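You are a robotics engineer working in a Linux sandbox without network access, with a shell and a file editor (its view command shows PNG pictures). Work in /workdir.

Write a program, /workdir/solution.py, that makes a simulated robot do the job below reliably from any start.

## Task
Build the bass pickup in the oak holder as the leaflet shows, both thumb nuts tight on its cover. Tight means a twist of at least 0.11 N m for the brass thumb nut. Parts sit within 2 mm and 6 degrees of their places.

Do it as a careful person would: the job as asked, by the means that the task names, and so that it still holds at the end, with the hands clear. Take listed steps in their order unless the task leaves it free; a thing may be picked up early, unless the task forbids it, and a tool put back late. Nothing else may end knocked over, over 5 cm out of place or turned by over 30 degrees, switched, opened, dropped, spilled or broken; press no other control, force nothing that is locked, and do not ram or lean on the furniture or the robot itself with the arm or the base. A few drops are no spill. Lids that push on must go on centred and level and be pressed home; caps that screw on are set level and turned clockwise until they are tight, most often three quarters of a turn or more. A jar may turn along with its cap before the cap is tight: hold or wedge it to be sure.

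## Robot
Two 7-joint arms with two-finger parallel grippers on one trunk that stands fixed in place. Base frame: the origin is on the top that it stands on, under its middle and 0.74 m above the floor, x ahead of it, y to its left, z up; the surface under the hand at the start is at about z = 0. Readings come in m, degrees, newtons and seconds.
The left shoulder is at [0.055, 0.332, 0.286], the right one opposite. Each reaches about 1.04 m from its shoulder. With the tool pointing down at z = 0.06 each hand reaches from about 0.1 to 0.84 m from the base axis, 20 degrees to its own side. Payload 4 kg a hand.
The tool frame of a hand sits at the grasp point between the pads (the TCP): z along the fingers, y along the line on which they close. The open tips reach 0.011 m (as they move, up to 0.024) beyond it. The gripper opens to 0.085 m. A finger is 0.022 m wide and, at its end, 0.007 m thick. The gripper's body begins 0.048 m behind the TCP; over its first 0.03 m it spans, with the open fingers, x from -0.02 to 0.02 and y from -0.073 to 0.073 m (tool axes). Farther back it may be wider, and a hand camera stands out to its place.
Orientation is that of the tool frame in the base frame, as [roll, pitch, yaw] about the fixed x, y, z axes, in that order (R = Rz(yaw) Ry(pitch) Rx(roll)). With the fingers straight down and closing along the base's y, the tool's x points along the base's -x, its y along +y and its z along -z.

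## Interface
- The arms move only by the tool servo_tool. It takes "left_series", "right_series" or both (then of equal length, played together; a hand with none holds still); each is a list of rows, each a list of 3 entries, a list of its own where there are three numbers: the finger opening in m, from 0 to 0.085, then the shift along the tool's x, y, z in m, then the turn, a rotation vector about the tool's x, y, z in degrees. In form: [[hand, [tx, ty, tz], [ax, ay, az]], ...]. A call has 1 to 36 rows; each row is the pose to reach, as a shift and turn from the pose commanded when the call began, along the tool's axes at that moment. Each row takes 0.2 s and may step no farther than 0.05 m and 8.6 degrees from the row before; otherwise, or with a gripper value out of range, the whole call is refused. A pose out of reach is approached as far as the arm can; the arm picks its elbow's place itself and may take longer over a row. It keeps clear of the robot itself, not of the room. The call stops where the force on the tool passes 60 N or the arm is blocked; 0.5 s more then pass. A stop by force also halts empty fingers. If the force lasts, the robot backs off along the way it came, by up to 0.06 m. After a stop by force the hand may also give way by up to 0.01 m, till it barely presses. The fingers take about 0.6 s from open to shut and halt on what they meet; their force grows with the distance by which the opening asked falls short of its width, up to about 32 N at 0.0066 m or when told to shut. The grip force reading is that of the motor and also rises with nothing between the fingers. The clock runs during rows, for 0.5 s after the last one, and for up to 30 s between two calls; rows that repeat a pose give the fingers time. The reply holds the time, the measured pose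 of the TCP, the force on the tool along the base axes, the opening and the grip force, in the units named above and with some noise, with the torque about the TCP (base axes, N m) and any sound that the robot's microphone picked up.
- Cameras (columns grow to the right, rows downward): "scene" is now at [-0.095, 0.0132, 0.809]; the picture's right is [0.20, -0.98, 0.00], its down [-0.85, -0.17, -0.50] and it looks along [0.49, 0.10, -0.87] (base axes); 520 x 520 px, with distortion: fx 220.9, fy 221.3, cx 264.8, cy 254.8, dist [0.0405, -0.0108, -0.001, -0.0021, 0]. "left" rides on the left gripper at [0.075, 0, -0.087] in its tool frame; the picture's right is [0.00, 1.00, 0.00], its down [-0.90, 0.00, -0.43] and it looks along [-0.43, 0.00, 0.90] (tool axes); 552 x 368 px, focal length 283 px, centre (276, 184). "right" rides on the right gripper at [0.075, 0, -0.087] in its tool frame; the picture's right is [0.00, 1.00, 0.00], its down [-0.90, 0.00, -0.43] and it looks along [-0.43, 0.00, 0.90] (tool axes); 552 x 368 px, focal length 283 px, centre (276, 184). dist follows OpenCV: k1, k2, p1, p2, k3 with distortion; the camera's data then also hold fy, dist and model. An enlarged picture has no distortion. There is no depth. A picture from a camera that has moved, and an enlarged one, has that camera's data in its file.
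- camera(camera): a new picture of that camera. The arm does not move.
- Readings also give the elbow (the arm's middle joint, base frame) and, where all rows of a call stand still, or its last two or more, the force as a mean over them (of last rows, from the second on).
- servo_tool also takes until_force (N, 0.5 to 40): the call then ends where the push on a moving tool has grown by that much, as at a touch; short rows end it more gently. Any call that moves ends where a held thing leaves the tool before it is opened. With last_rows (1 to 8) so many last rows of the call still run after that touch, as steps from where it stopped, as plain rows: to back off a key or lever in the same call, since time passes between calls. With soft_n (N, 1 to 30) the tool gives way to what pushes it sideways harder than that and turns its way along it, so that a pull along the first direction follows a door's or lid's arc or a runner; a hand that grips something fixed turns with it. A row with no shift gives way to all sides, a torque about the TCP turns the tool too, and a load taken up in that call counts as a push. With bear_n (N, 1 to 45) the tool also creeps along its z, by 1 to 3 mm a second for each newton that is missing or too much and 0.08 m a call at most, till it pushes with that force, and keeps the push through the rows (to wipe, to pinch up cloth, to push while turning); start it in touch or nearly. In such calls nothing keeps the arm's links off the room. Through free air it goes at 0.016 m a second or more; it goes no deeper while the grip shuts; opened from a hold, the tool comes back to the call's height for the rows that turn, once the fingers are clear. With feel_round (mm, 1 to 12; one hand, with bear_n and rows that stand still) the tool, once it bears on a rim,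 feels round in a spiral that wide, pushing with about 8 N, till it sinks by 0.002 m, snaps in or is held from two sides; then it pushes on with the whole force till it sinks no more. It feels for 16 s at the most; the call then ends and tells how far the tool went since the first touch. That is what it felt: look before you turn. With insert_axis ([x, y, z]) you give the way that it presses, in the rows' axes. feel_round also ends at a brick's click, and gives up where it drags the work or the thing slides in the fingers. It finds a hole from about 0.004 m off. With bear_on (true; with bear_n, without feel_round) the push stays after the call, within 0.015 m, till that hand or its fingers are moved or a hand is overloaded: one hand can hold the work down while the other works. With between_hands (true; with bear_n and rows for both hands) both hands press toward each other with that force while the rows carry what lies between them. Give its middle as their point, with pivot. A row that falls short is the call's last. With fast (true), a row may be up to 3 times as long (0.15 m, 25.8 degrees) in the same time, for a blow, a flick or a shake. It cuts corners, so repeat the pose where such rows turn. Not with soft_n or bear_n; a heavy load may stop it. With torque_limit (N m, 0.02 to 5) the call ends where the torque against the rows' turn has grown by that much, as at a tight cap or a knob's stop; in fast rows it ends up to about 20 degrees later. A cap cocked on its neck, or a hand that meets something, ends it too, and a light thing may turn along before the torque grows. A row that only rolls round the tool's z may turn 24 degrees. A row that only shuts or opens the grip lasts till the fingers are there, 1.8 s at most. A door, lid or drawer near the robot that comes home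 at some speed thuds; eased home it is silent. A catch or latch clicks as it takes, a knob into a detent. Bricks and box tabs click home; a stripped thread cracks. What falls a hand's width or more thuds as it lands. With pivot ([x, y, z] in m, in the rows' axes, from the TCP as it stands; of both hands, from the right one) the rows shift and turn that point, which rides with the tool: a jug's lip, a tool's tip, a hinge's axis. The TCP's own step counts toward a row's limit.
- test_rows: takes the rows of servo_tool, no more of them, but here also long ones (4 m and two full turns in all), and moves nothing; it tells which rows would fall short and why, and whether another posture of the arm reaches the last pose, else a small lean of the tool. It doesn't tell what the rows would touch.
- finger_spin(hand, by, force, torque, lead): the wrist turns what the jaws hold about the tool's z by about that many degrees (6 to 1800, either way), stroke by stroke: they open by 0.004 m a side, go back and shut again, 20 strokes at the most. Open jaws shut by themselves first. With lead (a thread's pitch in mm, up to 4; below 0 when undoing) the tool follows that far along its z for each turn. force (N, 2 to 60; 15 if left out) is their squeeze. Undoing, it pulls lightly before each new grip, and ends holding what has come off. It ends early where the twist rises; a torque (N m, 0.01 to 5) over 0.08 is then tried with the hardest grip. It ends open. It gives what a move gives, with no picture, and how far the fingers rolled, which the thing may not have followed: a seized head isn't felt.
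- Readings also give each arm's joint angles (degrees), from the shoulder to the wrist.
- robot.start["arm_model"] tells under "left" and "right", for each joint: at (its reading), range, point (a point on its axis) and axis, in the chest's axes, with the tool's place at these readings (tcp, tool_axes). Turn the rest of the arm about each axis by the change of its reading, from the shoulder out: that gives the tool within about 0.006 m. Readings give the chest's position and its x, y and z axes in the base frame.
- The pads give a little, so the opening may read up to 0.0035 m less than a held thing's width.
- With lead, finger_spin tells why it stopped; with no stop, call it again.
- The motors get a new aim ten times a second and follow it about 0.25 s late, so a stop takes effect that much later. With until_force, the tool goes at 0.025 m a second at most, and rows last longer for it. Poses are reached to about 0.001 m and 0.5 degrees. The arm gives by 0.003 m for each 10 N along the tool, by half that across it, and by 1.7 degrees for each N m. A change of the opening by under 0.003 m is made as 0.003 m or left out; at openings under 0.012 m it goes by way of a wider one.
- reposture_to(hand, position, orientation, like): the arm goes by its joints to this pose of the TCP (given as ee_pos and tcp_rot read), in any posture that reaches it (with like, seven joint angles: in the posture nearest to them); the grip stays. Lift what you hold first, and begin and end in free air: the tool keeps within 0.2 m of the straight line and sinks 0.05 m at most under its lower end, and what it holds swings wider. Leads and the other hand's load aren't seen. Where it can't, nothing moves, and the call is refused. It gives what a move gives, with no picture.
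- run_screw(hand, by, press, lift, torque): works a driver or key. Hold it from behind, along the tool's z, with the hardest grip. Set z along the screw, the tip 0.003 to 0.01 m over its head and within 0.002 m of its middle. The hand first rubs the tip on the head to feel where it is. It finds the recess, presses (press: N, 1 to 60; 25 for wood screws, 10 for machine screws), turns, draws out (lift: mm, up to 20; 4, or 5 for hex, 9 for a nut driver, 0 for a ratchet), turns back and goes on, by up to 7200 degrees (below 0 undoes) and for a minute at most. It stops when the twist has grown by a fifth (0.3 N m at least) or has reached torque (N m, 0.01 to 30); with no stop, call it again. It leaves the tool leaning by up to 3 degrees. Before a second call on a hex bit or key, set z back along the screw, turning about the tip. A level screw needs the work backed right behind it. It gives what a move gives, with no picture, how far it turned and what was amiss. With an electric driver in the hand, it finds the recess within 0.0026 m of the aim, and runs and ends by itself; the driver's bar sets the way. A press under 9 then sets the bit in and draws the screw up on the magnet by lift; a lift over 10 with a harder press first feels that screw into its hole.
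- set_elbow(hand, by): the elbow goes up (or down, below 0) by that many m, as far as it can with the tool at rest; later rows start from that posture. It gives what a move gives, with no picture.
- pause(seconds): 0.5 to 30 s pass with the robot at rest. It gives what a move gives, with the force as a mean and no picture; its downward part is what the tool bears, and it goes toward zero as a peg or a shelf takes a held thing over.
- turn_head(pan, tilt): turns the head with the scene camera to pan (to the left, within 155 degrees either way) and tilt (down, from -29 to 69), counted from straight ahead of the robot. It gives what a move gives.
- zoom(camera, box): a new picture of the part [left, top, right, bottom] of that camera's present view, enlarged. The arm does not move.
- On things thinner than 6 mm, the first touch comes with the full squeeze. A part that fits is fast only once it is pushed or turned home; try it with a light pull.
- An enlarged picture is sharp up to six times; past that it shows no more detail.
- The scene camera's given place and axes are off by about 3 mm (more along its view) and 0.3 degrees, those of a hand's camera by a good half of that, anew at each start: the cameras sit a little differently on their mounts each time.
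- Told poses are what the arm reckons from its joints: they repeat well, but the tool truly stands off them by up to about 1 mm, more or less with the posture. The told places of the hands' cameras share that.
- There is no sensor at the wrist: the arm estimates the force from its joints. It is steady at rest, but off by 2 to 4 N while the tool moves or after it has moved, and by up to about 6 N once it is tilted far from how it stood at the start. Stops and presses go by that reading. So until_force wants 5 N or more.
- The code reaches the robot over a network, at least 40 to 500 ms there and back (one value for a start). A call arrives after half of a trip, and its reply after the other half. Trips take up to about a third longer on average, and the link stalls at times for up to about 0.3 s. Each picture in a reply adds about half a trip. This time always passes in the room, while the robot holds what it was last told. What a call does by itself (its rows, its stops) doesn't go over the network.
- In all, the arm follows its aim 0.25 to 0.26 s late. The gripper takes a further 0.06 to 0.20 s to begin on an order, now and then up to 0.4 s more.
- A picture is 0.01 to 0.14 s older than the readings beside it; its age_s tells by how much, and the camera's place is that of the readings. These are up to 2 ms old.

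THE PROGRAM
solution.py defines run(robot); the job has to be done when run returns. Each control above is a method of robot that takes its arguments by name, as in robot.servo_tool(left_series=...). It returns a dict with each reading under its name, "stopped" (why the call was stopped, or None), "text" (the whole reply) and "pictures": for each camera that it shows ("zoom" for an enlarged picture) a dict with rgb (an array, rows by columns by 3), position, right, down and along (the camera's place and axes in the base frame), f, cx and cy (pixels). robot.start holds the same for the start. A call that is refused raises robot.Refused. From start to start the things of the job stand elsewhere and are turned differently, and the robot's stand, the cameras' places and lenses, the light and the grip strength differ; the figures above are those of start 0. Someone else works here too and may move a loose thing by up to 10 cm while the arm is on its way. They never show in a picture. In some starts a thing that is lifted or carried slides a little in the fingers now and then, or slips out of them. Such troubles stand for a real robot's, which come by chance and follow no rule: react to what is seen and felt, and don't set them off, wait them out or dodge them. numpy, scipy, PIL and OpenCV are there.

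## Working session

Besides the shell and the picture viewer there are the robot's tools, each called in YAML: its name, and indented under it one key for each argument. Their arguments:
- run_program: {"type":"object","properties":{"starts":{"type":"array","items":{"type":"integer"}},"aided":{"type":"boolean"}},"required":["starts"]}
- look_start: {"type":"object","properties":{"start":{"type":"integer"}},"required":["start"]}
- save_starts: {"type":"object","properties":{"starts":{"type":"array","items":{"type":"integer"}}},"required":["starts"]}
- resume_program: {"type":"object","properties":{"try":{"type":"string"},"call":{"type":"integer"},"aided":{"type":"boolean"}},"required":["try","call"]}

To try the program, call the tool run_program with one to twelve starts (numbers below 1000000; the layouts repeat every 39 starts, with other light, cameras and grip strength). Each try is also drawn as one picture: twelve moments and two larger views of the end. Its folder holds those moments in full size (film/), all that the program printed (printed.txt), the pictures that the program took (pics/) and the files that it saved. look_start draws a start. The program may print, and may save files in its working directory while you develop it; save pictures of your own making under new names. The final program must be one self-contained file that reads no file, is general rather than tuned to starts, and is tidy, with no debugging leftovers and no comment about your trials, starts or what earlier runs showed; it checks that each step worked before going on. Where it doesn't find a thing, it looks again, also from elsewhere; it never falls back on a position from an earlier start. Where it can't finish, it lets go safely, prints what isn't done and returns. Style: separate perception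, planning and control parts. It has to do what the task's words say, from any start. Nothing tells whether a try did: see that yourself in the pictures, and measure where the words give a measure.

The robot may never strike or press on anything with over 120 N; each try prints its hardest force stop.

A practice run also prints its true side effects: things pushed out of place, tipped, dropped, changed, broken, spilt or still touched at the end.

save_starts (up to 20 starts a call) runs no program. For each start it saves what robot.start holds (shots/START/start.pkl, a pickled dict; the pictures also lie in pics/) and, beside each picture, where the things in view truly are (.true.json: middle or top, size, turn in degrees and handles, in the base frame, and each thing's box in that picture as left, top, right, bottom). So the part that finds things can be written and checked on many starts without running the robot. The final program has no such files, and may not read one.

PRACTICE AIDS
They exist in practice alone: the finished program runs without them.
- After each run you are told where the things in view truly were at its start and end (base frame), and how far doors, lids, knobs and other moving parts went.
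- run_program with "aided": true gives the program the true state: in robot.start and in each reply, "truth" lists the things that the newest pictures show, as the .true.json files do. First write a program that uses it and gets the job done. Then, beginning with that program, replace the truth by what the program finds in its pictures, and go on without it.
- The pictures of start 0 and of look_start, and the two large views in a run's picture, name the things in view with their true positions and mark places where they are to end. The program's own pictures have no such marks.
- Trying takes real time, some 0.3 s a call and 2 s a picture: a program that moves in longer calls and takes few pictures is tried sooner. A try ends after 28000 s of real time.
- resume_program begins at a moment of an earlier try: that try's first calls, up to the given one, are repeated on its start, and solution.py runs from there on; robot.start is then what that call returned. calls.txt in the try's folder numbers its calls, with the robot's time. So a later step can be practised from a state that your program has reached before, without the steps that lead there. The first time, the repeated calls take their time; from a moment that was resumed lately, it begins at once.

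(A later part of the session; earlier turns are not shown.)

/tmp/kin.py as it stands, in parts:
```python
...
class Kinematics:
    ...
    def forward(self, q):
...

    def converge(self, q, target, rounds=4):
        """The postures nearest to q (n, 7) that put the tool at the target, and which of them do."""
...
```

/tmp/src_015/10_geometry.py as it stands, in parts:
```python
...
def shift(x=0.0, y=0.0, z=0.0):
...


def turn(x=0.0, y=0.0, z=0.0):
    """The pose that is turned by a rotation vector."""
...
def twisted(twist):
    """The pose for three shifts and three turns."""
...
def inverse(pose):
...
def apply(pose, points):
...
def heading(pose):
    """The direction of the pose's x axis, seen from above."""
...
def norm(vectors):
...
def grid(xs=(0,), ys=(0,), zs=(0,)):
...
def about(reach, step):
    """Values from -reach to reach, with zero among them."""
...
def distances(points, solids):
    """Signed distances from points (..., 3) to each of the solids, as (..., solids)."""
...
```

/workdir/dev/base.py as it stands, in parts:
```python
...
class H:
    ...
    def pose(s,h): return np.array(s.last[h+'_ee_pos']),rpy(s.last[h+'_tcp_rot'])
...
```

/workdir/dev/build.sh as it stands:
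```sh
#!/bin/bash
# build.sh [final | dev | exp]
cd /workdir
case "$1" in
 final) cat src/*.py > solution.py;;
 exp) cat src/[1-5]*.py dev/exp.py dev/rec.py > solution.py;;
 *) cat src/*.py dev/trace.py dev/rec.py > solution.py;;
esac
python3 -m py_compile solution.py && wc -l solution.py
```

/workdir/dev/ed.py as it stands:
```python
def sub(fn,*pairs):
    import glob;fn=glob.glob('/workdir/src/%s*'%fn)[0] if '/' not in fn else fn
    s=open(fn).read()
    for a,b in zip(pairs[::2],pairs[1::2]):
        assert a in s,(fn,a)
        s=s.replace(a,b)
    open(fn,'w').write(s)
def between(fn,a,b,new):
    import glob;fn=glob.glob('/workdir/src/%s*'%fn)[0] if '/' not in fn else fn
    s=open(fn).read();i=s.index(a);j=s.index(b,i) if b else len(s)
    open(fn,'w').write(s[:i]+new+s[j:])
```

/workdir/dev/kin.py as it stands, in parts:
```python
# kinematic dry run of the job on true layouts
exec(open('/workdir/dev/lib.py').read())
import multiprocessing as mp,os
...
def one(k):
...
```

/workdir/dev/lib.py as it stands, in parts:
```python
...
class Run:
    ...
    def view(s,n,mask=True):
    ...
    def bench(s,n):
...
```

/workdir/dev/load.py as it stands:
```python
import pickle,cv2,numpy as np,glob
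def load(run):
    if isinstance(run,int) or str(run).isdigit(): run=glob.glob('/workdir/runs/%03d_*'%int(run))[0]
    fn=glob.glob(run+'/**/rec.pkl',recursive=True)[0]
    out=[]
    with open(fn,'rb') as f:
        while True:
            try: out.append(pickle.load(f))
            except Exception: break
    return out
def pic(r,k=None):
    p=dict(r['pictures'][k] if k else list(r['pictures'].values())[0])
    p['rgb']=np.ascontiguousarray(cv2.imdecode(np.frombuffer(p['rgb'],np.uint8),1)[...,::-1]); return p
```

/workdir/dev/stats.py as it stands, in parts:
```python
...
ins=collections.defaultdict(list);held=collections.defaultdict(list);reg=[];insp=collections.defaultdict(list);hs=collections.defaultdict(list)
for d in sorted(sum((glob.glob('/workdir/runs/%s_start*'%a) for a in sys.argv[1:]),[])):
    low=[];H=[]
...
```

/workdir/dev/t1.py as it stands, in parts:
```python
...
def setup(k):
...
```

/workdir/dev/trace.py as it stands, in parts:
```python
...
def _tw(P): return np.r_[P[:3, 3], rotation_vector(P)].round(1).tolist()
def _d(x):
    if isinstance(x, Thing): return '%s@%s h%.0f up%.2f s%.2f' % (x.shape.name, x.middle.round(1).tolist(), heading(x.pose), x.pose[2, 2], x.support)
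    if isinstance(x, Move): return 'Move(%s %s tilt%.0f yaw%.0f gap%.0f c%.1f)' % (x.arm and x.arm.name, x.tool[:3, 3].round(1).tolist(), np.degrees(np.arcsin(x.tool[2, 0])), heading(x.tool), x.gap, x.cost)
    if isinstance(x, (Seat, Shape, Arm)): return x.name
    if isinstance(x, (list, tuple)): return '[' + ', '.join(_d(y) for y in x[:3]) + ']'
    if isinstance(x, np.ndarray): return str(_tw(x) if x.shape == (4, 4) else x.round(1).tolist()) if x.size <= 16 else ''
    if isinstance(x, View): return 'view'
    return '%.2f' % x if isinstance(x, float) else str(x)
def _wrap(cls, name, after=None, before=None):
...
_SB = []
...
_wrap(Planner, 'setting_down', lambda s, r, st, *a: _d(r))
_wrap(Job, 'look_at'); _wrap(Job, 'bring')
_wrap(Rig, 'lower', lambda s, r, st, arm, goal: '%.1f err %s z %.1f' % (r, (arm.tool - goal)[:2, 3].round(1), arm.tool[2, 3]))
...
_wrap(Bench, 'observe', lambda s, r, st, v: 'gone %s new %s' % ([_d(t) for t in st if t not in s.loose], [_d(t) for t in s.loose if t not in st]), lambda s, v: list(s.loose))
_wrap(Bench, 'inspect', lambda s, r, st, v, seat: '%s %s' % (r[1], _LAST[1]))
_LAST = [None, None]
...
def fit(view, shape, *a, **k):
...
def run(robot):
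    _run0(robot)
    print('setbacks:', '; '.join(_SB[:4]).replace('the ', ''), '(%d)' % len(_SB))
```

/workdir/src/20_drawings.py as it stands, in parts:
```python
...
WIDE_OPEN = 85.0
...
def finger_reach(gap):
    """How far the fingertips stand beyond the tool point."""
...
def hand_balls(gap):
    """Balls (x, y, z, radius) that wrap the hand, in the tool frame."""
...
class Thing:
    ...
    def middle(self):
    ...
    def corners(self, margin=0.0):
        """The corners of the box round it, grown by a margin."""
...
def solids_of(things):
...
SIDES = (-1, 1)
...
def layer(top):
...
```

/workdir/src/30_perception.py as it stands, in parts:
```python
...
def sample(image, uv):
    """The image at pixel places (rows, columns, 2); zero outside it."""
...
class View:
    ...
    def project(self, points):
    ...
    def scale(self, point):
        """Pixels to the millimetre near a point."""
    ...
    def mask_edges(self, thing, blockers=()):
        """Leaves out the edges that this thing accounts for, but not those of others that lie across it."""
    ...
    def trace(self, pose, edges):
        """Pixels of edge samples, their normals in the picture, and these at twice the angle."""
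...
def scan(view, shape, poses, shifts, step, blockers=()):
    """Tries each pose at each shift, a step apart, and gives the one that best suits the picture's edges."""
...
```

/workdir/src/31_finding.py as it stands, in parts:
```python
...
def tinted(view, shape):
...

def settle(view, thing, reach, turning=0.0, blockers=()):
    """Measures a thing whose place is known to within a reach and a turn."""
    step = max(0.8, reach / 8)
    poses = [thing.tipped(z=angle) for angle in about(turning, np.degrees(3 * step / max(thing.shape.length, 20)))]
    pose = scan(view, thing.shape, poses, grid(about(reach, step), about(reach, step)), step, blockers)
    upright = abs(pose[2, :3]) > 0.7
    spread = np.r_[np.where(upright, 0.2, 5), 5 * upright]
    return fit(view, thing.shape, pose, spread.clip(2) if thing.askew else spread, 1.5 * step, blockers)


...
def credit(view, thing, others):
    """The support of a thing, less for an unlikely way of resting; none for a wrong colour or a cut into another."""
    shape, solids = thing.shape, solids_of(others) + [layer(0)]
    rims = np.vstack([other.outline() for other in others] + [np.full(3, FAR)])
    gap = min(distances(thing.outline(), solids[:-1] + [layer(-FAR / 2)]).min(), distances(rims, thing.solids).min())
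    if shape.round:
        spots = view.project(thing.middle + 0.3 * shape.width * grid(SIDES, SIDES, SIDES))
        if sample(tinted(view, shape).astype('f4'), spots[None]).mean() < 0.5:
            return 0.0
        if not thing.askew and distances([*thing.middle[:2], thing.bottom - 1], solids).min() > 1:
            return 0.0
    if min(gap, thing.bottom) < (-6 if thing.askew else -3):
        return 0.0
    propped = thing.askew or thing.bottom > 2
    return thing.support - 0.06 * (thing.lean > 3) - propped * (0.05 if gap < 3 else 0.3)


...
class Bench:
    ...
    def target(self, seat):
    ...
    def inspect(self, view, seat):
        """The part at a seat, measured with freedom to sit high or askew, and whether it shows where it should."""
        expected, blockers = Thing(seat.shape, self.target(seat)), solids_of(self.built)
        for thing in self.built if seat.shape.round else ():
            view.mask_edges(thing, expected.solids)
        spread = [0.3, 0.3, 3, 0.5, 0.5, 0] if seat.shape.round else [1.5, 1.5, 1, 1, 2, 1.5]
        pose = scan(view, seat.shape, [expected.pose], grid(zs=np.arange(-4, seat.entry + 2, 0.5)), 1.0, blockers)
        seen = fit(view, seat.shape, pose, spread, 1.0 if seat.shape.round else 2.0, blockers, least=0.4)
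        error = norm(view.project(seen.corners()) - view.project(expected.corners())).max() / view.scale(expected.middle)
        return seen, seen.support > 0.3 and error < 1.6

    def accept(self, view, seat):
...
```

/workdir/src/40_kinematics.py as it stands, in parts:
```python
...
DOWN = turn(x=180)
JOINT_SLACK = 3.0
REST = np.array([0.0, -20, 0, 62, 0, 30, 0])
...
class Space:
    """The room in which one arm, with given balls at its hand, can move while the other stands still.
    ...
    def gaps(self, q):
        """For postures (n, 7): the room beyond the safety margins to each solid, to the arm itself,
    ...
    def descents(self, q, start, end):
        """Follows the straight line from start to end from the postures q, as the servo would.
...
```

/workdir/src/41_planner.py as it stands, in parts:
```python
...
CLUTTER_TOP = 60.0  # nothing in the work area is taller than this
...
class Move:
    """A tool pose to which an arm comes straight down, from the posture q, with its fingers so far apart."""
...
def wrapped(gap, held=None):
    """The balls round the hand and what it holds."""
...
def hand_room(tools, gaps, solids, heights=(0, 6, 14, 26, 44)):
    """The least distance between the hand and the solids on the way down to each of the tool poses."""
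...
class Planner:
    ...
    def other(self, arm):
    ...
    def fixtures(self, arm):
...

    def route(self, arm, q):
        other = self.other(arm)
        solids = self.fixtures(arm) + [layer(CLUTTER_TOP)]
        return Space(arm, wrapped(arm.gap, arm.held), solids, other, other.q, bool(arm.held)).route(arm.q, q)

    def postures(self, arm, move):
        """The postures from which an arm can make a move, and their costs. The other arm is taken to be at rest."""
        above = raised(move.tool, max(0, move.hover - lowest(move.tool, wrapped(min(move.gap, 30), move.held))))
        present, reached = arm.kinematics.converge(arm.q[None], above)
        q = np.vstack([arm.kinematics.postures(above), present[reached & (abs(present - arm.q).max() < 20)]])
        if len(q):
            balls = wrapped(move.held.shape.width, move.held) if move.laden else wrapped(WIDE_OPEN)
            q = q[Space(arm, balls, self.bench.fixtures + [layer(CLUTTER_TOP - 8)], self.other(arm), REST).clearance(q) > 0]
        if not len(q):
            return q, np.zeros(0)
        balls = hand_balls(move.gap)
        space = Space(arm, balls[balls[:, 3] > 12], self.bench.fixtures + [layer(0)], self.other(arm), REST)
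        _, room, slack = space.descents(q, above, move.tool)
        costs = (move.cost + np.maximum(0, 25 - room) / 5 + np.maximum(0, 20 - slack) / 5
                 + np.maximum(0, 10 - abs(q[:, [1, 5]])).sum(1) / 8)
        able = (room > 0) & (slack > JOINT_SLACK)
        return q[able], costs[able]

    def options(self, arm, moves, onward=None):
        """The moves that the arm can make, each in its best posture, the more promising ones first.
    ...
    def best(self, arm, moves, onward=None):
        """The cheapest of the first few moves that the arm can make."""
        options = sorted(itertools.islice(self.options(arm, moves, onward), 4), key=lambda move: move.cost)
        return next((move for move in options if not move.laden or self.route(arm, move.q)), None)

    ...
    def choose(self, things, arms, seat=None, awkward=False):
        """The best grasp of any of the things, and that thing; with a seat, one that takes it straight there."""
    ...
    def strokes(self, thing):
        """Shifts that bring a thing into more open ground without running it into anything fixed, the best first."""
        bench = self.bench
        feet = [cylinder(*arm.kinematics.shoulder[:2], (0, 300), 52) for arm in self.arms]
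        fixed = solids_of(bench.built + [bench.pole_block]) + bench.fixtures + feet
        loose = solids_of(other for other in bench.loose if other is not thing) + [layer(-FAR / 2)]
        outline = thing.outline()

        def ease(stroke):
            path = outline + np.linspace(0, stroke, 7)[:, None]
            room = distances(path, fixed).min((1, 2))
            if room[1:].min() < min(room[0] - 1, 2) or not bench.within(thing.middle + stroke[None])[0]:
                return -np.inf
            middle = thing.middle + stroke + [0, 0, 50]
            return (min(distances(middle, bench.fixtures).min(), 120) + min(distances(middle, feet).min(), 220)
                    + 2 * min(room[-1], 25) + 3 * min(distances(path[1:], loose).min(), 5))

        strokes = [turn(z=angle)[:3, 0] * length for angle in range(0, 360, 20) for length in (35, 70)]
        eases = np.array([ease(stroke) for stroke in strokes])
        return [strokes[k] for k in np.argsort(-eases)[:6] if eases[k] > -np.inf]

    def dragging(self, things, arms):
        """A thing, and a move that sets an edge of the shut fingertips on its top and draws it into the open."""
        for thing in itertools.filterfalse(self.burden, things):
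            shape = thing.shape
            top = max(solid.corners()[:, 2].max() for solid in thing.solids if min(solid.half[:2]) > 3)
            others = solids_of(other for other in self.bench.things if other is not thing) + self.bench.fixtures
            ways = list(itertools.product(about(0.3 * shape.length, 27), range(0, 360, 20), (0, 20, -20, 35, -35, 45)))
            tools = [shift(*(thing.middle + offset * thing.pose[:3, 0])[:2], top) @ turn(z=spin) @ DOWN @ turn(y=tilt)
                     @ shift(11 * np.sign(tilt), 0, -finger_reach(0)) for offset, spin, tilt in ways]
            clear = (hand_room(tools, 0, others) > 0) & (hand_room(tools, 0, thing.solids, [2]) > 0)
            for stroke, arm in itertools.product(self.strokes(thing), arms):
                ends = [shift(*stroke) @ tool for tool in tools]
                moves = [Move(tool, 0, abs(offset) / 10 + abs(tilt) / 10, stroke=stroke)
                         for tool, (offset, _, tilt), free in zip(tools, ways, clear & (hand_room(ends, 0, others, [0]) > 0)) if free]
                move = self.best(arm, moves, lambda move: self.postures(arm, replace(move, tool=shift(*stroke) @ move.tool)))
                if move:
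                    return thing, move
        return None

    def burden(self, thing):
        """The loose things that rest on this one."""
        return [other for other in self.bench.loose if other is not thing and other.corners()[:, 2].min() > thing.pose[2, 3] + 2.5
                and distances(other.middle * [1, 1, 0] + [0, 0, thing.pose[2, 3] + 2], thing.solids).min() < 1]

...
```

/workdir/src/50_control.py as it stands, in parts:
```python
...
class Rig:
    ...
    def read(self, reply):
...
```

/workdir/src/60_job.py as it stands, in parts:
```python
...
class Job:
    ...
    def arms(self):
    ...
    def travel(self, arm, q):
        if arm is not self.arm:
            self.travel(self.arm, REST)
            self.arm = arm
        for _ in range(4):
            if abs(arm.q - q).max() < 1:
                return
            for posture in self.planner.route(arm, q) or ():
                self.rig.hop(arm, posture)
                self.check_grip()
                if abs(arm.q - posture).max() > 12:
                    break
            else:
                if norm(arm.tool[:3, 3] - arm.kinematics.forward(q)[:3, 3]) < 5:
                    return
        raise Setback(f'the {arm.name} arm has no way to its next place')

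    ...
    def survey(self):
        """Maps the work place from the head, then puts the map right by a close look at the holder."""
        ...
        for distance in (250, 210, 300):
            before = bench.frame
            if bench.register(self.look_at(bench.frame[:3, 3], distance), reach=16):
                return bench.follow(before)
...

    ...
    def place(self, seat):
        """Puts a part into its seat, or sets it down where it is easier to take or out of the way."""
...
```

```bash
cd /workdir; ls runs/013_start20 runs/013_start20/film | head -30; ls shots/20 shots/20/pics
```

```text
runs/013_start20:
calls.txt
film
film.png
pics
printed.txt
rec.pkl
solution.py

runs/013_start20/film:
00_0s.png
01_10s.png
02_18s.png
03_23s.png
04_29s.png
05_36s.png
06_36s.png
07_42s.png
08_48s.png
09_54s.png
10_60s.png
11_61s.png
shots/20:
pics
start.pkl

shots/20/pics:
000_left.json
000_left.png
000_left.true.json
000_right.json
000_right.png
000_right.true.json
000_scene.json
000_scene.png
000_scene.true.json
```

View /workdir/runs/013_start20/film/11_61s.png

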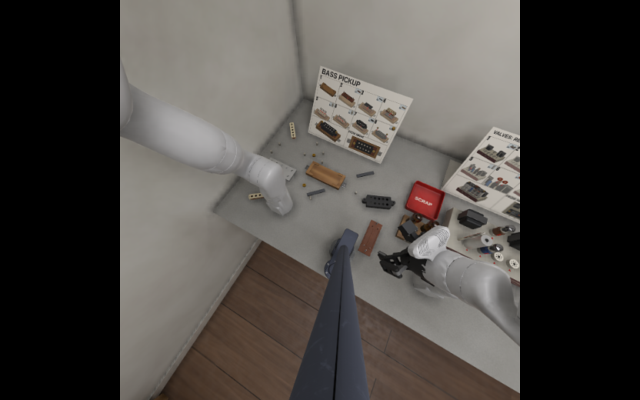

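```bash
cd /workdir; export OMP_NUM_THREADS=1 OPENBLAS_NUM_THREADS=1; python3 - <<'E'
exec(open('/workdir/dev/ed.py').read())
between('41',"    def dragging(self","    def burden(",'''    def presses(self, thing, others):
        """Moves that set the lowest edge of the shut fingertips on the top of a thing."""
        top = max(solid.corners()[:, 2].max() for solid in thing.solids if min(solid.half[:2]) > 3)
        tips = grid((-11, 11), (-7, 7), [finger_reach(0)])
        leans = [(0, 0), *itertools.product((20, 35, 48), (0, 90, 180, 270))]
        moves = []
        for offset, azimuth, (tilt, spin) in itertools.product(about(0.4 * thing.shape.length, 27), range(0, 360, 20), leans):
            tool = shift(*(thing.middle + offset * thing.pose[:3, 0])[:2], top) @ turn(z=azimuth) @ DOWN @ turn(y=tilt) @ turn(z=spin)
            heights = apply(tool, tips)[:, 2]
            edge = tips[heights < heights.min() + 0.1].mean(0)
            moves.append(Move(tool @ shift(*-edge), 0, (abs(offset) + tilt + spin % 180 / 3) / 10))
        tools = [move.tool for move in moves]
        return list(itertools.compress(moves, (hand_room(tools, 0, others) > 0) & (hand_room(tools, 0, thing.solids, [2]) > 0)))

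    def dragging(self, things, arms):
        """A thing, and a move that presses on its top and draws it into the open."""
        for thing in itertools.filterfalse(self.burden, things):
            others = solids_of(other for other in self.bench.things if other is not thing) + self.bench.fixtures
            presses = self.presses(thing, others)
            moves = sorted((move for arm in arms for move in itertools.islice(self.options(arm, presses), 20)), key=lambda move: move.cost)
            for stroke, move in itertools.product(self.strokes(thing), moves):
                end = shift(*stroke) @ move.tool
                q = move.arm.kinematics.converge(move.q[None], move.tool, 5)[0]
                _, room, slack = self.low_space(move.arm, 0).descents(q, move.tool, end)
                if room > 0 and slack > JOINT_SLACK and hand_room([end], 0, others) > 0:
                    return thing, replace(move, stroke=stroke)
        return None

''')
sub('41','''        balls = hand_balls(move.gap)
        space = Space(arm, balls[balls[:, 3] > 12], self.bench.fixtures + [layer(0)], self.other(arm), REST)
        _, room, slack = space.descents(q, above, move.tool)
''','''        _, room, slack = self.low_space(arm, move.gap).descents(q, above, move.tool)
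''','''    def postures(self, arm, move):''','''    def low_space(self, arm, gap):
        """The space of an arm whose fingers are down among the parts."""
        balls = hand_balls(gap)
        return Space(arm, balls[balls[:, 3] > 12], self.bench.fixtures + [layer(0)], self.other(arm), REST)

    def postures(self, arm, move):''',"for k in np.argsort(-eases)[:6] if eases[k] > -np.inf]","for k in np.argsort(-eases) if eases[k] > ease(np.zeros(3))]")
E
(V=1 python3 dev/kin.py 29 | head -50 | cut -c1-150| uniq | grep -v "^pick.*c[0-4]") & (V=1 python3 dev/kin.py 20 | grep -v "pick pole"| uniq| head -24) ; wait
```

```text
pick base plate [112. -82.  19.] left tilt 0 c6.9
pick magnet [384.  59.   3.] left tilt 0 c3.9
pick magnet [185. 225.   3.] right tilt 0 c1.2
pick coil [443. 513.   7.] left tilt 0 c6.7
drag coil [ 47. 442.   7.] [-33.  12.   0.] left tilt 48 c9.8
!! the coil cannot be got at
pick cover [274. -51.  12.] left tilt 0 c4.6
pick thumb nut [359. 334.   6.] left tilt 0 c4.3
pick thumb nut [423. 119.   6.] right tilt 0 c2.7
20 227 cpu 102 move 173 sb 12 downs 0 [('coil', [47.0, 442.0])]  FAIL [('near coil', [14, 454, 7], 127, 0, ' coil cannot be got at')]
pick coil [188. 366.   7.] right tilt 0 c6.5
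pick pole [408. 316.  10.] right tilt 10 c5.5
!! the right arm has no way to its next place
pick pole [149. 232.  10.] right tilt 10 c8.0
pick thumb nut [164. 295.   6.] left tilt 30 c8.7
  down [294. 117.   6.]
29 277 cpu 151 move 177 sb 14 downs 1   FAIL [('near pole 4', [160, 219, 10], 130, 0, ' way to its next place')]
```

```bash
cd /workdir; export OMP_NUM_THREADS=1 OPENBLAS_NUM_THREADS=1; cat > dev/t2.py <<'E'
exec(open('/workdir/dev/t1.py').read().split("if __name__=='__main__':\n  for")[0])
J,B,P=setup(20);thing=min(B.loose,key=lambda t:norm(t.middle[:2]-(47,442)))
print(J.arms[1].kinematics.limits.T,J.arms[1].kinematics.tool[2,3]-J.arms[1].kinematics.points[5,2])
others = solids_of(other for other in B.things if other is not thing) + B.fixtures
pr=P.presses(thing,others);print(len(pr))
for arm in J.arms:
    o=list(P.options(arm,pr));print(arm.name,len(o))
    for m in o[:8]: print('  ',m.tool[:3,3].round(),m.tool[:3,2].round(2).tolist(),m.q.round(),round(m.cost,1))
print([s.round().tolist()[:2] for s in P.strokes(thing)])
p0=thing.pose
for dx in (90,60,30,0,-30,-60):
    row=''
    for dy in (90,60,30,0):
        thing.pose=shift(dx,dy)@p0
        row+=' '+''.join(a.name[0] if P.choose([thing],[a]) else a.name[0].upper() if P.choose([thing],[a],awkward=True) else '.' for a in J.arms)
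    print(dx,row)
E
python3 dev/t2.py
```

```text
[[-175. -126. -175.    2. -175. -117. -175.]
 [ 175.  126.  175.  145.  175.  117.  175.]] 309.50007504201835
602
right 0
left 2
   [ 57. 446.  38.] [-0.7, -0.25, -0.67] [  4.  64.  74. 138. -27.  58.  77.] 11.6
   [ 57. 446.  38.] [-0.7, -0.25, -0.67] [   4.   64.   74.  138.  -27.   58. -103.] 11.7
[[-66.0, 24.0], [-54.0, 45.0], [66.0, 24.0], [-35.0, 61.0], [54.0, 45.0], [-17.0, 30.0], [-12.0, 69.0], [35.0, 61.0], [-27.0, 22.0], [-6.0, 34.0], [-70.0, 0.0], [6.0, 34.0], [18.0, 30.0], [12.0, 69.0], [27.0, 22.0], [-33.0, 12.0], [33.0, 12.0], [70.0, 0.0], [35.0, 0.0], [-35.0, 0.0], [66.0, -24.0], [-66.0, -24.0]]
90  rL rL rL RL
60  rL rL rL .L
30  rL rL .L ..
0  .L .. .. ..
-30  .. .. .. ..
-60  .. .L .L .L
```

```bash
cd /workdir; export OMP_NUM_THREADS=1 OPENBLAS_NUM_THREADS=1; python3 - <<'E'
exec(open('/workdir/dev/ed.py').read())
sub('41',"about(0.4 * thing.shape.length, 27), range(0, 360, 20), leans","about(0.42 * thing.shape.length, 18), range(0, 360, 15), leans")
E
cat > dev/t2.py <<'E'
exec(open('/workdir/dev/t1.py').read().split("if __name__=='__main__':\n  for")[0])
J,B,P=setup(20);thing=min(B.loose,key=lambda t:norm(t.middle[:2]-(47,442)))
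others = solids_of(other for other in B.things if other is not thing) + B.fixtures
t0=time.time();pr=P.presses(thing,others);print(len(pr),time.time()-t0)
arm=J.arms[1];o=list(P.options(arm,pr));print(arm.name,len(o),time.time()-t0)
for m in o[:12]:
    q = arm.kinematics.converge(m.q[None], m.tool, 5)[0];S=P.low_space(arm,0);ok=[]
    for st in P.strokes(thing):
        qq,room,slack=S.descents(q,m.tool,shift(*st)@m.tool)
        if room>0 and slack>3: ok.append(st[:2].round().astype(int).tolist())
        elif abs(st[0]-70)<1: ok.append(('x',int(S.gaps(qq).argmin()),int(room[0].clip(-99,99)),int(slack[0])))
    print('  ',m.tool[:3,3].round(),m.tool[:3,2].round(2).tolist(),m.q.round(),round(m.cost,1),str(ok).replace(' ',''))
print(len(S.solids))
E
python3 dev/t2.py
```

```text
1344 0.14772772789001465
left 6 2.2827234268188477
   [ 57. 445.  38.] [-0.72, -0.19, -0.67] [-27.  39.  16. 139.  14.  48.  14.] 11.0 [[-33,12],[33,12],[70,0],[35,0],[66,-24]]
   [ 57. 445.  38.] [-0.72, -0.19, -0.67] [  -0.   51.   56.  140.  -12.   48. -125.] 11.5 [[66,24],[-27,22],[27,22],[-33,12],[33,12],[70,0],[35,0],[66,-24]]
   [ 46. 459.  38.] [-0.72, -0.19, -0.67] [ -4.  51.  56. 139. -10.  46.  56.] 13.3 [[-33,12],[33,12],[70,0],[35,0],[66,-24]]
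   [ 46. 459.  38.] [-0.72, -0.19, -0.67] [   1.   57.   65.  139.  -19.   49. -111.] 13.1 [[-33,12],[33,12],[70,0],[35,0],[66,-24]]
   [ 36. 473.  38.] [-0.72, -0.19, -0.67] [  1.  64.  74. 139. -25.  51.  83.] 17.1 [[70,0],[35,0],[66,-24]]
   [ 36. 473.  38.] [-0.72, -0.19, -0.67] [  1.  64.  74. 139. -25.  51. -97.] 17.2 [[70,0],[35,0],[66,-24]]
14
```

```bash
cd /workdir; export OMP_NUM_THREADS=1 OPENBLAS_NUM_THREADS=1; python3 - <<'E'
exec(open('/workdir/dev/ed.py').read())
sub('41',"""                    + 2 * min(room[-1], 25) + 3 * min(distances(path[1:], loose).min(), 5))""","""                    + 2 * min(room[-1], 25) + 3 * min(distances(path[1:], loose).min(), 5)
                    - max(norm(middle - bench.frame[:3, 3]), 200) / 2)""")
E
cat > dev/t2.py <<'E'
exec(open('/workdir/dev/kin.py').read().split("if __name__")[0])
r0=Planner.route
def route(s,arm,q):
    t=time.process_time();r=r0(s,arm,q)
    if r is None and not arm.held:
        o=s.other(arm);S=Space(arm,wrapped(arm.gap),s.fixtures(arm)+[layer(CLUTTER_TOP)],o,o.q)
        print(arm.name,arm.q.round(),q.round(),arm.tool[:3,3].round(),arm.kinematics.forward(q)[:3,3].round(),o.q,time.process_time()-t);print(S.gaps(np.array([arm.q,q])).clip(-99,99));sys.exit()
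    return r
Planner.route=route
one(29)
E
python3 dev/t2.py & (V=1 python3 dev/kin.py 20 | grep -v "pick pole"| uniq| sed -n '4,9p;$p') ; wait
```

```text
right [  0. -20.   0.  62.   0.  30.   0.] [-134.  -64.  109.   80. -120.  -78.   11.] [ 421. -328. 1010.] [160. 219. 105.] [  0. -20.   0.  62.   0.  30.   0.] 2.259596731000002
[[99.  99.  99.  99.  38.9 99.  99.  99.  99.  99.  99.  99.  99.  99.  99.  99.  99.  46.4]
 [99.  99.  99.  99.  49.  99.  99.  99.  99.  99.  99.  99.  99.  33.9 99.   9.2 15.5 99. ]]
pick coil [443. 513.   7.] left tilt 0 c6.7
drag coil [ 47. 442.   7.] [66. 24.  0.] left tilt 48 c9.7
pick coil [113. 466.   7.] left tilt 42 c22.1
  down [404. -53.   7.]
pick coil [404. -53.   7.] left tilt 0 c6.1
pick cover [274. -51.  12.] left tilt 0 c4.7
20 227 cpu 63 move 201 sb 0 downs 1 [('coil', [47.0, 442.0])]  
```

```bash
cd /workdir; export OMP_NUM_THREADS=1 OPENBLAS_NUM_THREADS=1; python3 - <<'E'
exec(open('/workdir/dev/ed.py').read())
between('41',"    def route(self, arm, q):","    def low_space(",'''    def route(self, arm, q, held):
        """Postures that take an arm to q with what it holds, or None. At work, the other arm is always at rest."""
        other = self.other(arm)
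        balls = wrapped(held.shape.width, held) if held else wrapped(WIDE_OPEN)
        solids = self.fixtures(arm) + [layer(CLUTTER_TOP)]
        return Space(arm, balls, solids, other, REST if self.bench else other.q, bool(held)).route(arm.q, q)

''')
sub('41',"if not move.laden or self.route(arm, move.q)), None)","if self.route(arm, move.q, move.held if move.laden else None)), None)")
sub('60',"self.planner.route(arm, q) or ()","self.planner.route(arm, q, arm.held) or ()")
E
time python3 dev/kin.py 0:39 2>&1 | sort -n | cut -c1-200
```

```text
0 77 cpu 18 move 162 sb 0 downs 1   
1 77 cpu 17 move 147 sb 0 downs 1   
2 77 cpu 19 move 121 sb 0 downs 1   
3 177 cpu 21 move 124 sb 0 downs 0   
4 477 cpu 32 move 110 sb 0 downs 2   
5 77 cpu 26 move 124 sb 0 downs 2   
6 177 cpu 23 move 137 sb 0 downs 1   
7 277 cpu 24 move 179 sb 0 downs 3   
8 477 cpu 28 move 104 sb 0 downs 0   
9 77 cpu 19 move 148 sb 0 downs 0   
10 77 cpu 21 move 104 sb 0 downs 0   
11 277 cpu 30 move 168 sb 0 downs 2   
12 277 cpu 31 move 149 sb 0 downs 2   
13 77 cpu 23 move 138 sb 0 downs 1   
14 77 cpu 18 move 110 sb 0 downs 0   
15 77 cpu 19 move 123 sb 0 downs 1   
16 77 cpu 23 move 109 sb 0 downs 1   
17 -23 cpu 17 move 117 sb 0 downs 2   
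18 177 cpu 30 move 156 sb 0 downs 3 [('pole', [275.0, 369.0])]  
19 127 cpu 31 move 112 sb 14 downs 0   FAIL [('near pole 5', [265, 234, 5], 87, 90, ' pole cannot be got at')]
20 227 cpu 68 move 201 sb 0 downs 1 [('coil', [47.0, 442.0])]  
21 77 cpu 18 move 109 sb 0 downs 1   
22 77 cpu 16 move 113 sb 0 downs 0   
23 277 cpu 20 move 139 sb 0 downs 0   
24 77 cpu 21 move 120 sb 14 downs 0 [('pole', [263.0, 226.0])]  FAIL [('near pole 5', [336, 451, 10], 106, 0, ' pole cannot be got at')]
25 77 cpu 20 move 135 sb 0 downs 2   
26 277 cpu 16 move 124 sb 0 downs 0   
27 577 cpu 19 move 104 sb 0 downs 2   
28 77 cpu 15 move 102 sb 0 downs 0   
29 277 cpu 26 move 175 sb 0 downs 1   
30 77 cpu 17 move 114 sb 0 downs 0   
31 77 cpu 14 move 102 sb 0 downs 0   
32 177 cpu 15 move 96 sb 0 downs 0 [('coil', [356.0, 510.0])]  
33 277 cpu 31 move 141 sb 0 downs 2   
34 77 cpu 16 move 145 sb 0 downs 0   
35 177 cpu 20 move 153 sb 0 downs 0   
36 77 cpu 17 move 106 sb 0 downs 0   
37 177 cpu 19 move 145 sb 0 downs 0   
38 177 cpu 22 move 125 sb 0 downs 1   
real	7m27.732s
user	13m42.225s
sys	1m0.011s
```

```bash
cd /workdir; export OMP_NUM_THREADS=1 OPENBLAS_NUM_THREADS=1; cat > dev/insp.py <<'E'
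# re-run inspect on all recorded inspections: free fit against level fit, also with the part supposed 2.5 mm off
exec(open('/workdir/dev/lib.py').read())
import glob,collections,multiprocessing as mp
def one(d):
    R=Run(d);out=[]
    for n,kw in R.fits:
        if kw['by']!='inspect' or kw['shape'] not in sys.argv[2].split(','): continue
        B=R.bench(n);st=[k for m,k in R.states if m<n][-1];seat=[s for s in B.seats if s.name==st['seat']][0]
        reg=[k for m,k in R.fits if m==n and k['by']=='register']
        if reg and reg[-1]['support']>.3: B.frame=reg[-1]['pose']
        seat.pose=None;row='%s:%d %-6s'%(d[5:].replace('start',''),n,seat.shape.name[-6:]);place=seat.place
        for off in ((0,0,0,0,0,0),(0,0,-2.5,0,0,0),(0,0,-2,0,2.5,0),(2.5,0,0,0,0,0),(0,0,-2,6,0,0)):
            seat.place=place@twisted(off);v=R.view(n);seen,ok=B.inspect(v,seat);row+=' | %d %.2f'%(ok,seen.support)
            if hasattr(B,'dbg'): row+=' '+B.dbg
        out.append(row)
    return out
for o in mp.Pool(2).map(one,sorted(glob.glob('runs/%s_start*'%sys.argv[1])),1):
    for r in o: print(r)
E
python3 - <<'E'
exec(open('/workdir/dev/ed.py').read())
sub('31',"""        return seen, seen.support > 0.3 and error < 1.6
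""","""        level = fit(view, seat.shape, expected.pose, [0.4, 0.4, 0.3, 0.2, 0.2, 0.3], 0.8, blockers, least=0.4)
        self.dbg = '%.2f' % (level.support / max(seen.support, 0.01))
        return seen, seen.support > 0.3 and error < 1.6
""")
E
python3 dev/insp.py 017 "base plate,magnet,coil,cover" | awk '{k=$2; if (c[k]++<9 || $0 ~ /^[^|]*\| 0/) print}' | sort -k2,2 -s
```

```text
017_1:45  plate | 0 0.52 0.97 | 0 0.52 0.67 | 0 0.52 0.77 | 0 0.24 1.04 | 0 0.49 0.33
017_1:47  plate | 1 0.53 0.97 | 0 0.53 0.60 | 0 0.53 0.89 | 0 0.28 0.71 | 0 0.49 0.49
017_12:44  plate | 1 0.45 0.96 | 0 0.45 0.66 | 0 0.40 0.82 | 0 0.45 0.50 | 0 0.44 0.71
017_13:42  plate | 1 0.47 0.99 | 0 0.47 0.57 | 0 0.46 0.64 | 0 0.47 0.99 | 0 0.46 0.69
017_14:48  plate | 0 0.39 1.01 | 0 0.39 0.73 | 0 0.44 0.78 | 0 0.17 1.39 | 0 0.41 0.84
017_14:50  plate | 0 0.41 0.99 | 0 0.41 0.75 | 0 0.41 0.68 | 0 0.28 1.02 | 0 0.41 0.85
017_14:80  plate | 1 0.47 0.99 | 0 0.47 0.93 | 0 0.47 0.97 | 0 0.22 1.01 | 0 0.46 0.63
017_2:42  plate | 1 0.48 0.98 | 0 0.48 0.57 | 0 0.48 0.61 | 0 0.48 0.98 | 0 0.48 0.71
017_3:43  plate | 1 0.42 1.02 | 0 0.44 1.00 | 0 0.45 0.84 | 0 0.44 0.15 | 0 0.41 0.66
017_1:107 coil   | 1 0.62 0.99 | 0 0.62 0.15 | 0 0.63 0.60 | 0 0.62 0.22 | 0 0.61 0.74
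017_1:130 coil   | 1 0.69 0.99 | 0 0.69 0.43 | 0 0.69 0.89 | 0 0.68 0.22 | 0 0.69 0.70
017_12:102 coil   | 1 0.67 1.01 | 1 0.67 0.98 | 0 0.67 0.85 | 0 0.68 0.18 | 0 0.66 0.39
017_13:96 coil   | 1 0.65 0.99 | 1 0.65 0.98 | 1 0.65 0.91 | 0 0.65 0.23 | 0 0.63 0.78
017_13:137 coil   | 1 0.69 1.00 | 1 0.69 0.98 | 1 0.69 0.87 | 0 0.19 0.70 | 0 0.69 0.69
017_14:134 coil   | 1 0.71 1.00 | 0 0.71 0.90 | 0 0.71 0.79 | 0 0.71 0.19 | 0 0.71 0.25
017_14:155 coil   | 1 0.68 1.02 | 1 0.68 0.99 | 0 0.68 0.89 | 0 0.67 0.28 | 0 0.66 0.64
017_3:100 coil   | 1 0.64 1.00 | 1 0.64 0.97 | 0 0.63 0.84 | 0 0.64 0.25 | 0 0.63 0.21
017_3:118 coil   | 1 0.61 0.99 | 0 0.61 0.47 | 0 0.63 0.83 | 0 0.62 0.13 | 0 0.58 0.08
017_14:394 cover  | 1 0.39 0.98 | 0 0.39 0.93 | 0 0.41 0.74 | 0 0.47 0.28 | 0 0.42 0.62
017_8:387 cover  | 1 0.42 0.98 | 1 0.42 0.97 | 0 0.45 0.86 | 0 0.47 0.14 | 0 0.43 0.49
017_1:67 magnet | 1 0.92 0.77 | 1 0.92 0.67 | 1 0.86 0.63 | 1 0.41 0.76 | 1 0.80 0.42
017_1:89 magnet | 1 0.71 0.98 | 1 0.71 0.82 | 0 0.84 0.80 | 0 0.23 0.86 | 1 0.55 0.82
017_12:62 magnet | 1 1.10 0.97 | 0 1.10 0.05 | 0 1.08 0.34 | 1 0.50 0.80 | 1 1.03 0.53
017_12:84 magnet | 1 0.79 0.73 | 1 1.08 0.64 | 0 0.95 0.72 | 0 0.79 0.20 | 0 0.66 0.58
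017_13:60 magnet | 1 0.79 0.99 | 0 0.79 0.51 | 0 0.91 0.52 | 0 0.78 0.44 | 0 0.75 0.52
017_13:78 magnet | 1 1.02 0.98 | 0 1.02 0.36 | 0 1.01 0.30 | 0 1.05 0.34 | 0 0.93 0.34
017_14:98 magnet | 1 0.85 0.97 | 0 0.85 0.47 | 0 0.87 0.62 | 0 0.84 0.44 | 0 0.75 0.51
017_14:116 magnet | 1 0.80 0.69 | 1 0.79 0.76 | 1 0.53 1.05 | 1 0.44 0.56 | 0 0.60 0.85
017_2:68 magnet | 1 0.93 0.93 | 0 0.91 0.06 | 0 0.93 0.58 | 0 0.93 0.26 | 0 0.78 0.45
```

```bash
cd /workdir; export OMP_NUM_THREADS=1 OPENBLAS_NUM_THREADS=1; python3 - <<'E'
exec(open('/workdir/dev/ed.py').read())
between('31',"    def inspect(self","    def accept(",'''    def inspect(self, view, seat):
        """The part at a seat, measured with freedom to sit high or askew, and whether it shows where it should."""
        expected, blockers = Thing(seat.shape, self.target(seat)), solids_of(self.built)
        for thing in self.built if seat.shape.round else ():
            view.mask_edges(thing, expected.solids)
        spread = [0.3, 0.3, 3, 0.5, 0.5, 0] if seat.shape.round else [1.5, 1.5, 1, 1, 2, 1.5]
        pose = scan(view, seat.shape, [expected.pose], grid(zs=np.arange(-4, seat.entry + 2, 0.5)), 1.0, blockers)
        seen = fit(view, seat.shape, pose, spread, 1.0 if seat.shape.round else 2.0, blockers, least=0.4)
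        home = fit(view, seat.shape, expected.pose, [0.4, 0.4, 0.3, 0.2, 0.2, 0.3], 0.8, blockers, least=0.4)
        seen = home if home.support > 0.92 * seen.support else seen
        error = norm(view.project(seen.corners()) - view.project(expected.corners())).max() / view.scale(expected.middle)
        self.dbg = (seen.middle[2] - expected.middle[2], error, sample(view.tints, view.project(apply(expected.pose, grid((-2,0,2),(-2,0,2),[seat.shape.height])))[None])[0].mean(0)[0])
        return seen, seen.support > 0.3 and error < 1.6

''')
E
cat > dev/insp2.py <<'E'
exec(open('/workdir/dev/lib.py').read())
import glob,collections,multiprocessing as mp
def one(d):
    R=Run(d);out=[]
    for n,kw in R.fits:
        if kw['by']!='inspect' or kw['shape'] not in ('pole','thumb nut'): continue
        B=R.bench(n);st=[k for m,k in R.states if m<n][-1];i=[s.name for s in B.seats].index(st['seat']);seat=B.seats[i]
        reg=[k for m,k in R.fits if m==n and k['by']=='register']
        if reg and reg[-1]['support']>.3: B.frame=reg[-1]['pose']
        seat.pose=None;seen,ok=B.inspect(R.view(n),seat);out.append((kw['shape'],ok,seen.support,*B.dbg,d[5:],n));seat.pose=seat.host.pose@seat.place
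        if i+1<len(B.seats) and B.seats[i+1].shape is seat.shape:
            seen,ok=B.inspect(R.view(n),B.seats[i+1]);out.append(('no '+kw['shape'],ok,seen.support,*B.dbg,d[5:],n))
    return out
O=sum(mp.Pool(2).map(one,sorted(glob.glob('runs/%s_start*'%sys.argv[1])),1),[]);np.set_printoptions(precision=2)
for k in sorted({o[0] for o in O}):
    a=np.array([o[1:6] for o in O if o[0]==k],float);print(k,len(a),'ok',a[:,0].sum());print(np.percentile(a[:,1:],[0,5,50,95,100],axis=0).T)
    print([(o[6],o[7],np.round(o[2:6],2).tolist()) for o in O if o[0]==k and o[1]==k.startswith('no')][:6])
E
python3 dev/insp2.py 01[57]
```

```text
no pole 85 ok 17.0
[[ 0.    0.    0.37  0.83  0.87]
 [-4.03 -4.   -3.22  0.    0.  ]
 [ 0.    0.    1.91  2.7   4.55]
 [-1.73 -1.57 -0.81  0.    0.  ]]
[('015_start4', 228, [0.41, -2.68, 1.31, -1.06]), ('015_start4', 258, [0.41, -3.01, 1.43, -1.07]), ('017_start13', 189, [0.59, -0.23, 1.02, -1.49]), ('017_start13', 244, [0.35, -3.11, 1.35, -1.4]), ('017_start14', 175, [0.35, -2.73, 1.35, -1.26]), ('017_start14', 194, [0.44, -0.25, 1.09, -1.44])]
no thumb nut 5 ok 0.0
[[ 0.    0.    0.    0.    0.  ]
 [-4.   -3.5   0.    0.    0.  ]
 [ 0.    0.    0.    3.62  4.14]
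 [ 0.    0.    0.    0.    0.  ]]
[]
pole 89 ok 81.0
[[ 0.    0.17  0.89  1.15  1.24]
 [-4.31 -0.15  0.04  0.18 16.72]
 [ 0.07  0.1   0.37  2.01  9.5 ]
 [-1.47 -0.16  0.2   0.82  0.87]]
[('015_start3', 135, [0.35, 16.72, 9.5, 0.02]), ('015_start3', 137, [0.08, -4.31, 2.25, -0.13]), ('017_start14', 173, [0.38, -3.49, 2.6, -0.71]), ('017_start14', 175, [0.08, -0.02, 0.07, -1.19]), ('017_start3', 153, [0.0, -4.0, 2.28, 0.0]), ('017_start3', 155, [0.08, 0.03, 0.22, -1.47])]
thumb nut 8 ok 6.0
[[ 0.09  0.26  0.63  0.69  0.7 ]
 [-2.59 -2.29 -0.18  0.04  0.06]
 [ 0.16  0.22  0.57  1.61  1.74]
 [-0.62 -0.59 -0.5  -0.34 -0.33]]
[('017_start14', 421, [0.09, -0.02, 0.16, -0.54]), ('017_start14', 423, [0.64, -2.59, 1.74, -0.53])]
```

```bash
cd /workdir; export OMP_NUM_THREADS=1 OPENBLAS_NUM_THREADS=1; python3 - <<'E'
exec(open('/workdir/dev/ed.py').read())
between('31',"    def inspect(self","    def accept(",'''    def inspect(self, view, seat):
        """The part at a seat, measured with freedom to sit high or askew, and whether it shows where it should."""
        shape, expected, blockers = seat.shape, Thing(seat.shape, self.target(seat)), solids_of(self.built)
        for thing in self.built if shape.round else ():
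            view.mask_edges(thing, expected.solids)
        pose = scan(view, shape, [expected.pose], grid(zs=np.arange(-4, seat.entry + 2, 0.5)), 1.0, blockers)
        if shape.round:
            seen = fit(view, shape, pose, [0.3, 0.3, 3, 0.5, 0.5, 0], 1.0, blockers, least=0.4)
            top = apply(seen.pose, 0.22 * shape.width * grid(SIDES, SIDES) + [0, 0, shape.height])
            seen.support *= coloured(view, shape, top)
            self.dbg = (seen.middle[2] - expected.middle[2], 0, 0)
            return seen, seen.support > 0.3 and -3 < seen.middle[2] - expected.middle[2] < 1.6
        seen = fit(view, shape, pose, [1.5, 1.5, 1, 1, 2, 1.5], 2.0, blockers, least=0.4)
        home = fit(view, shape, expected.pose, [0.4, 0.4, 0.3, 0.2, 0.2, 0.3], 0.8, blockers, least=0.4)
        seen = home if home.support > 0.92 * seen.support else seen
        error = norm(view.project(seen.corners()) - view.project(expected.corners())).max() / view.scale(expected.middle)
        return seen, seen.support > 0.3 and error < 1.6

''')
sub('31','''def settle(view''','''def coloured(view, shape, points):
    """Whether the picture has the shape's colour at half of these points."""
    return sample(tinted(view, shape).astype('f4'), view.project(points)[None]).mean() >= 0.5


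def settle(view''','''        spots = view.project(thing.middle + 0.3 * shape.width * grid(SIDES, SIDES, SIDES))
        if sample(tinted(view, shape).astype('f4'), spots[None]).mean() < 0.5:
''','''        if not coloured(view, shape, thing.middle + 0.3 * shape.width * grid(SIDES, SIDES, SIDES)):
''')
E
python3 dev/insp2.py 01[57]; cat dev/show.py; python3 dev/show.py 1 017_14:421,423 017_3:153,155
```

```text
no pole 85 ok 0.0
[[ 0.    0.    0.    0.    0.  ]
 [-4.03 -4.   -3.22  0.    0.  ]
 [ 0.    0.    0.    0.    0.  ]
 [ 0.    0.    0.    0.    0.  ]]
[]
no thumb nut 5 ok 0.0
[[ 0.   0.   0.   0.   0. ]
 [-4.  -3.5  0.   0.   0. ]
 [ 0.   0.   0.   0.   0. ]
 [ 0.   0.   0.   0.   0. ]]
[]
pole 89 ok 81.0
[[ 0.    0.    0.88  1.14  1.22]
 [-4.31 -3.    0.35  1.25 16.72]
 [ 0.    0.    0.    0.    0.  ]
 [ 0.    0.    0.    0.    0.  ]]
[('015_start3', 135, [0.35, 16.72, 0.0, 0.0]), ('015_start3', 137, [0.08, -4.31, 0.0, 0.0]), ('017_start14', 173, [0.0, -3.49, 0.0, 0.0]), ('017_start14', 175, [0.0, -3.0, 0.0, 0.0]), ('017_start3', 153, [0.0, -4.0, 0.0, 0.0]), ('017_start3', 155, [0.0, -3.0, 0.0, 0.0])]
thumb nut 8 ok 7.0
[[ 0.1   0.26  0.63  0.69  0.7 ]
 [-2.59 -2.29 -0.58  0.22  0.48]
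 [ 0.    0.    0.    0.    0.  ]
 [ 0.    0.    0.    0.    0.  ]]
[('017_start14', 421, [0.1, -0.6, 0.0, 0.0])]
exec(open('/workdir/dev/lib.py').read())
# show.py run:call,call ...   draws the noted fits on the pictures
ims=[];k=float(sys.argv[1])
for a in sys.argv[2:]:
    r,ns=a.split(':');R=Run(r)
    for n in map(int,ns.split(',')):
        v=R.view(n);th=[Thing(SH[kw['shape']],kw['pose'],kw['support']) for m,kw in R.fits if m==n and kw['shape'] in SH]
        im=draw(v,th,k=k,gain=.6);cv2.putText(im,f'{r}:{n}',(5,15),0,.5,(255,0,0),1);ims.append(im)
sheet('pics/s0.png',ims,3 if k<1.3 else 2)
```

View /workdir/pics/s0.png

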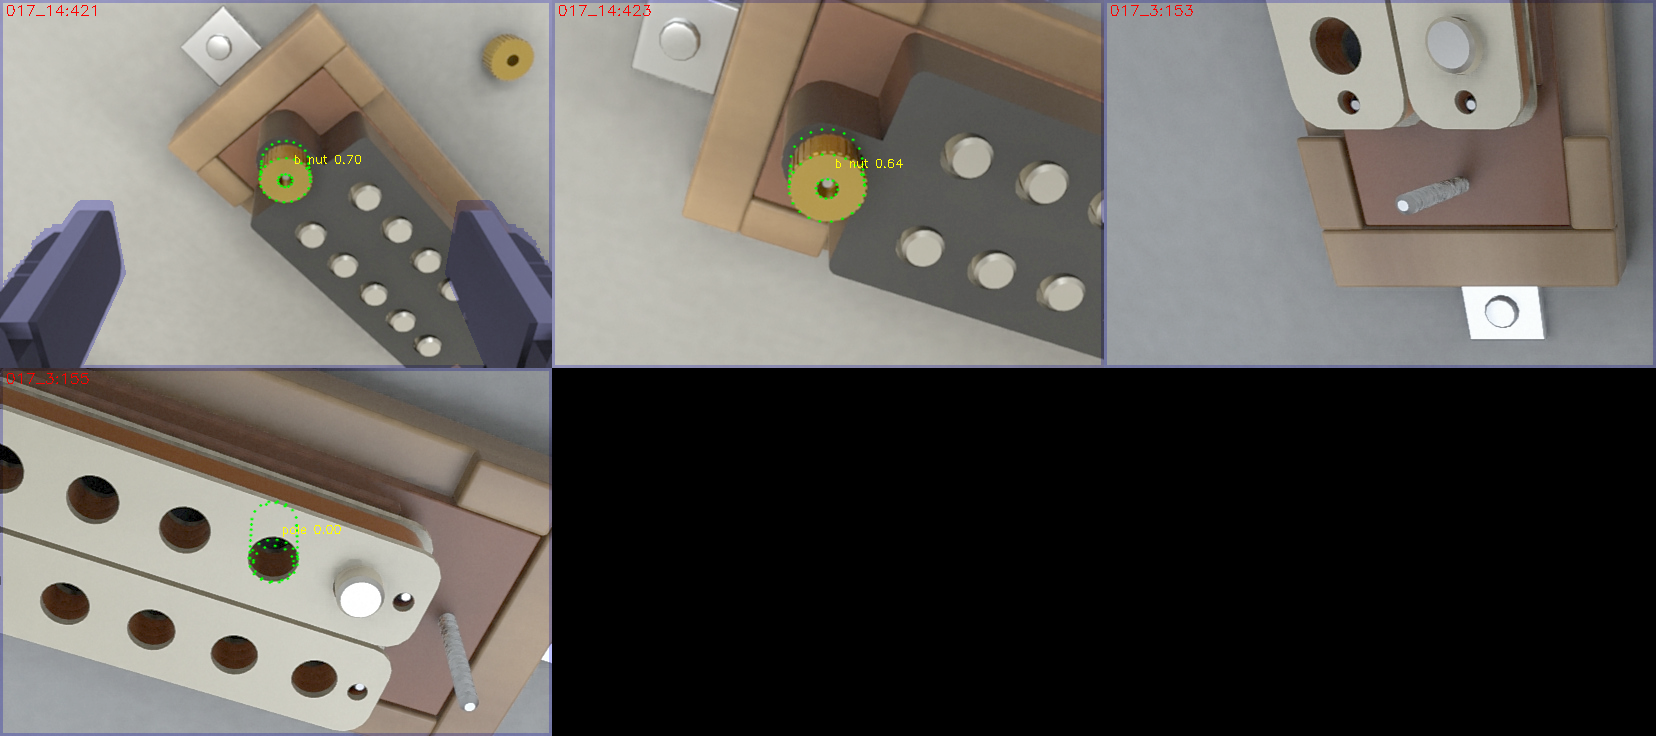

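```bash
cd /workdir; sed -i '/self.dbg/d' src/31_finding.py; python3 - <<'E'
exec(open('/workdir/dev/ed.py').read())
sub('/workdir/dev/trace.py',"_wrap(Job, 'look_at');","_wrap(Job, 'drag'); _wrap(Job, 'look_at');",
"lambda s, r, st, v, seat: '%s %s' % (r[1], _LAST[1]))","lambda s, r, st, v, seat: '%s %s s%.2f' % (r[1], _tw(inverse(s.target(seat)) @ r[0].pose), r[0].support))",
"'Move(%s %s tilt%.0f yaw%.0f gap%.0f c%.1f)' % (x.arm and x.arm.name, x.tool[:3, 3].round(1).tolist(), np.degrees(np.arcsin(x.tool[2, 0])), heading(x.tool), x.gap, x.cost)",
"'Move(%s %s tilt%.0f yaw%.0f gap%.0f c%.1f%s)' % (x.arm and x.arm.name, x.tool[:3, 3].round(1).tolist(), np.degrees(np.arcsin(x.tool[2, 0])), heading(x.tool), x.gap, x.cost, '' if x.stroke is None else ' stroke %s' % x.stroke[:2].round())",
"'; '.join(_SB[:4])","'; '.join(_SB[:3])")
E
dev/build.sh dev
```

```text
2100 solution.py
```

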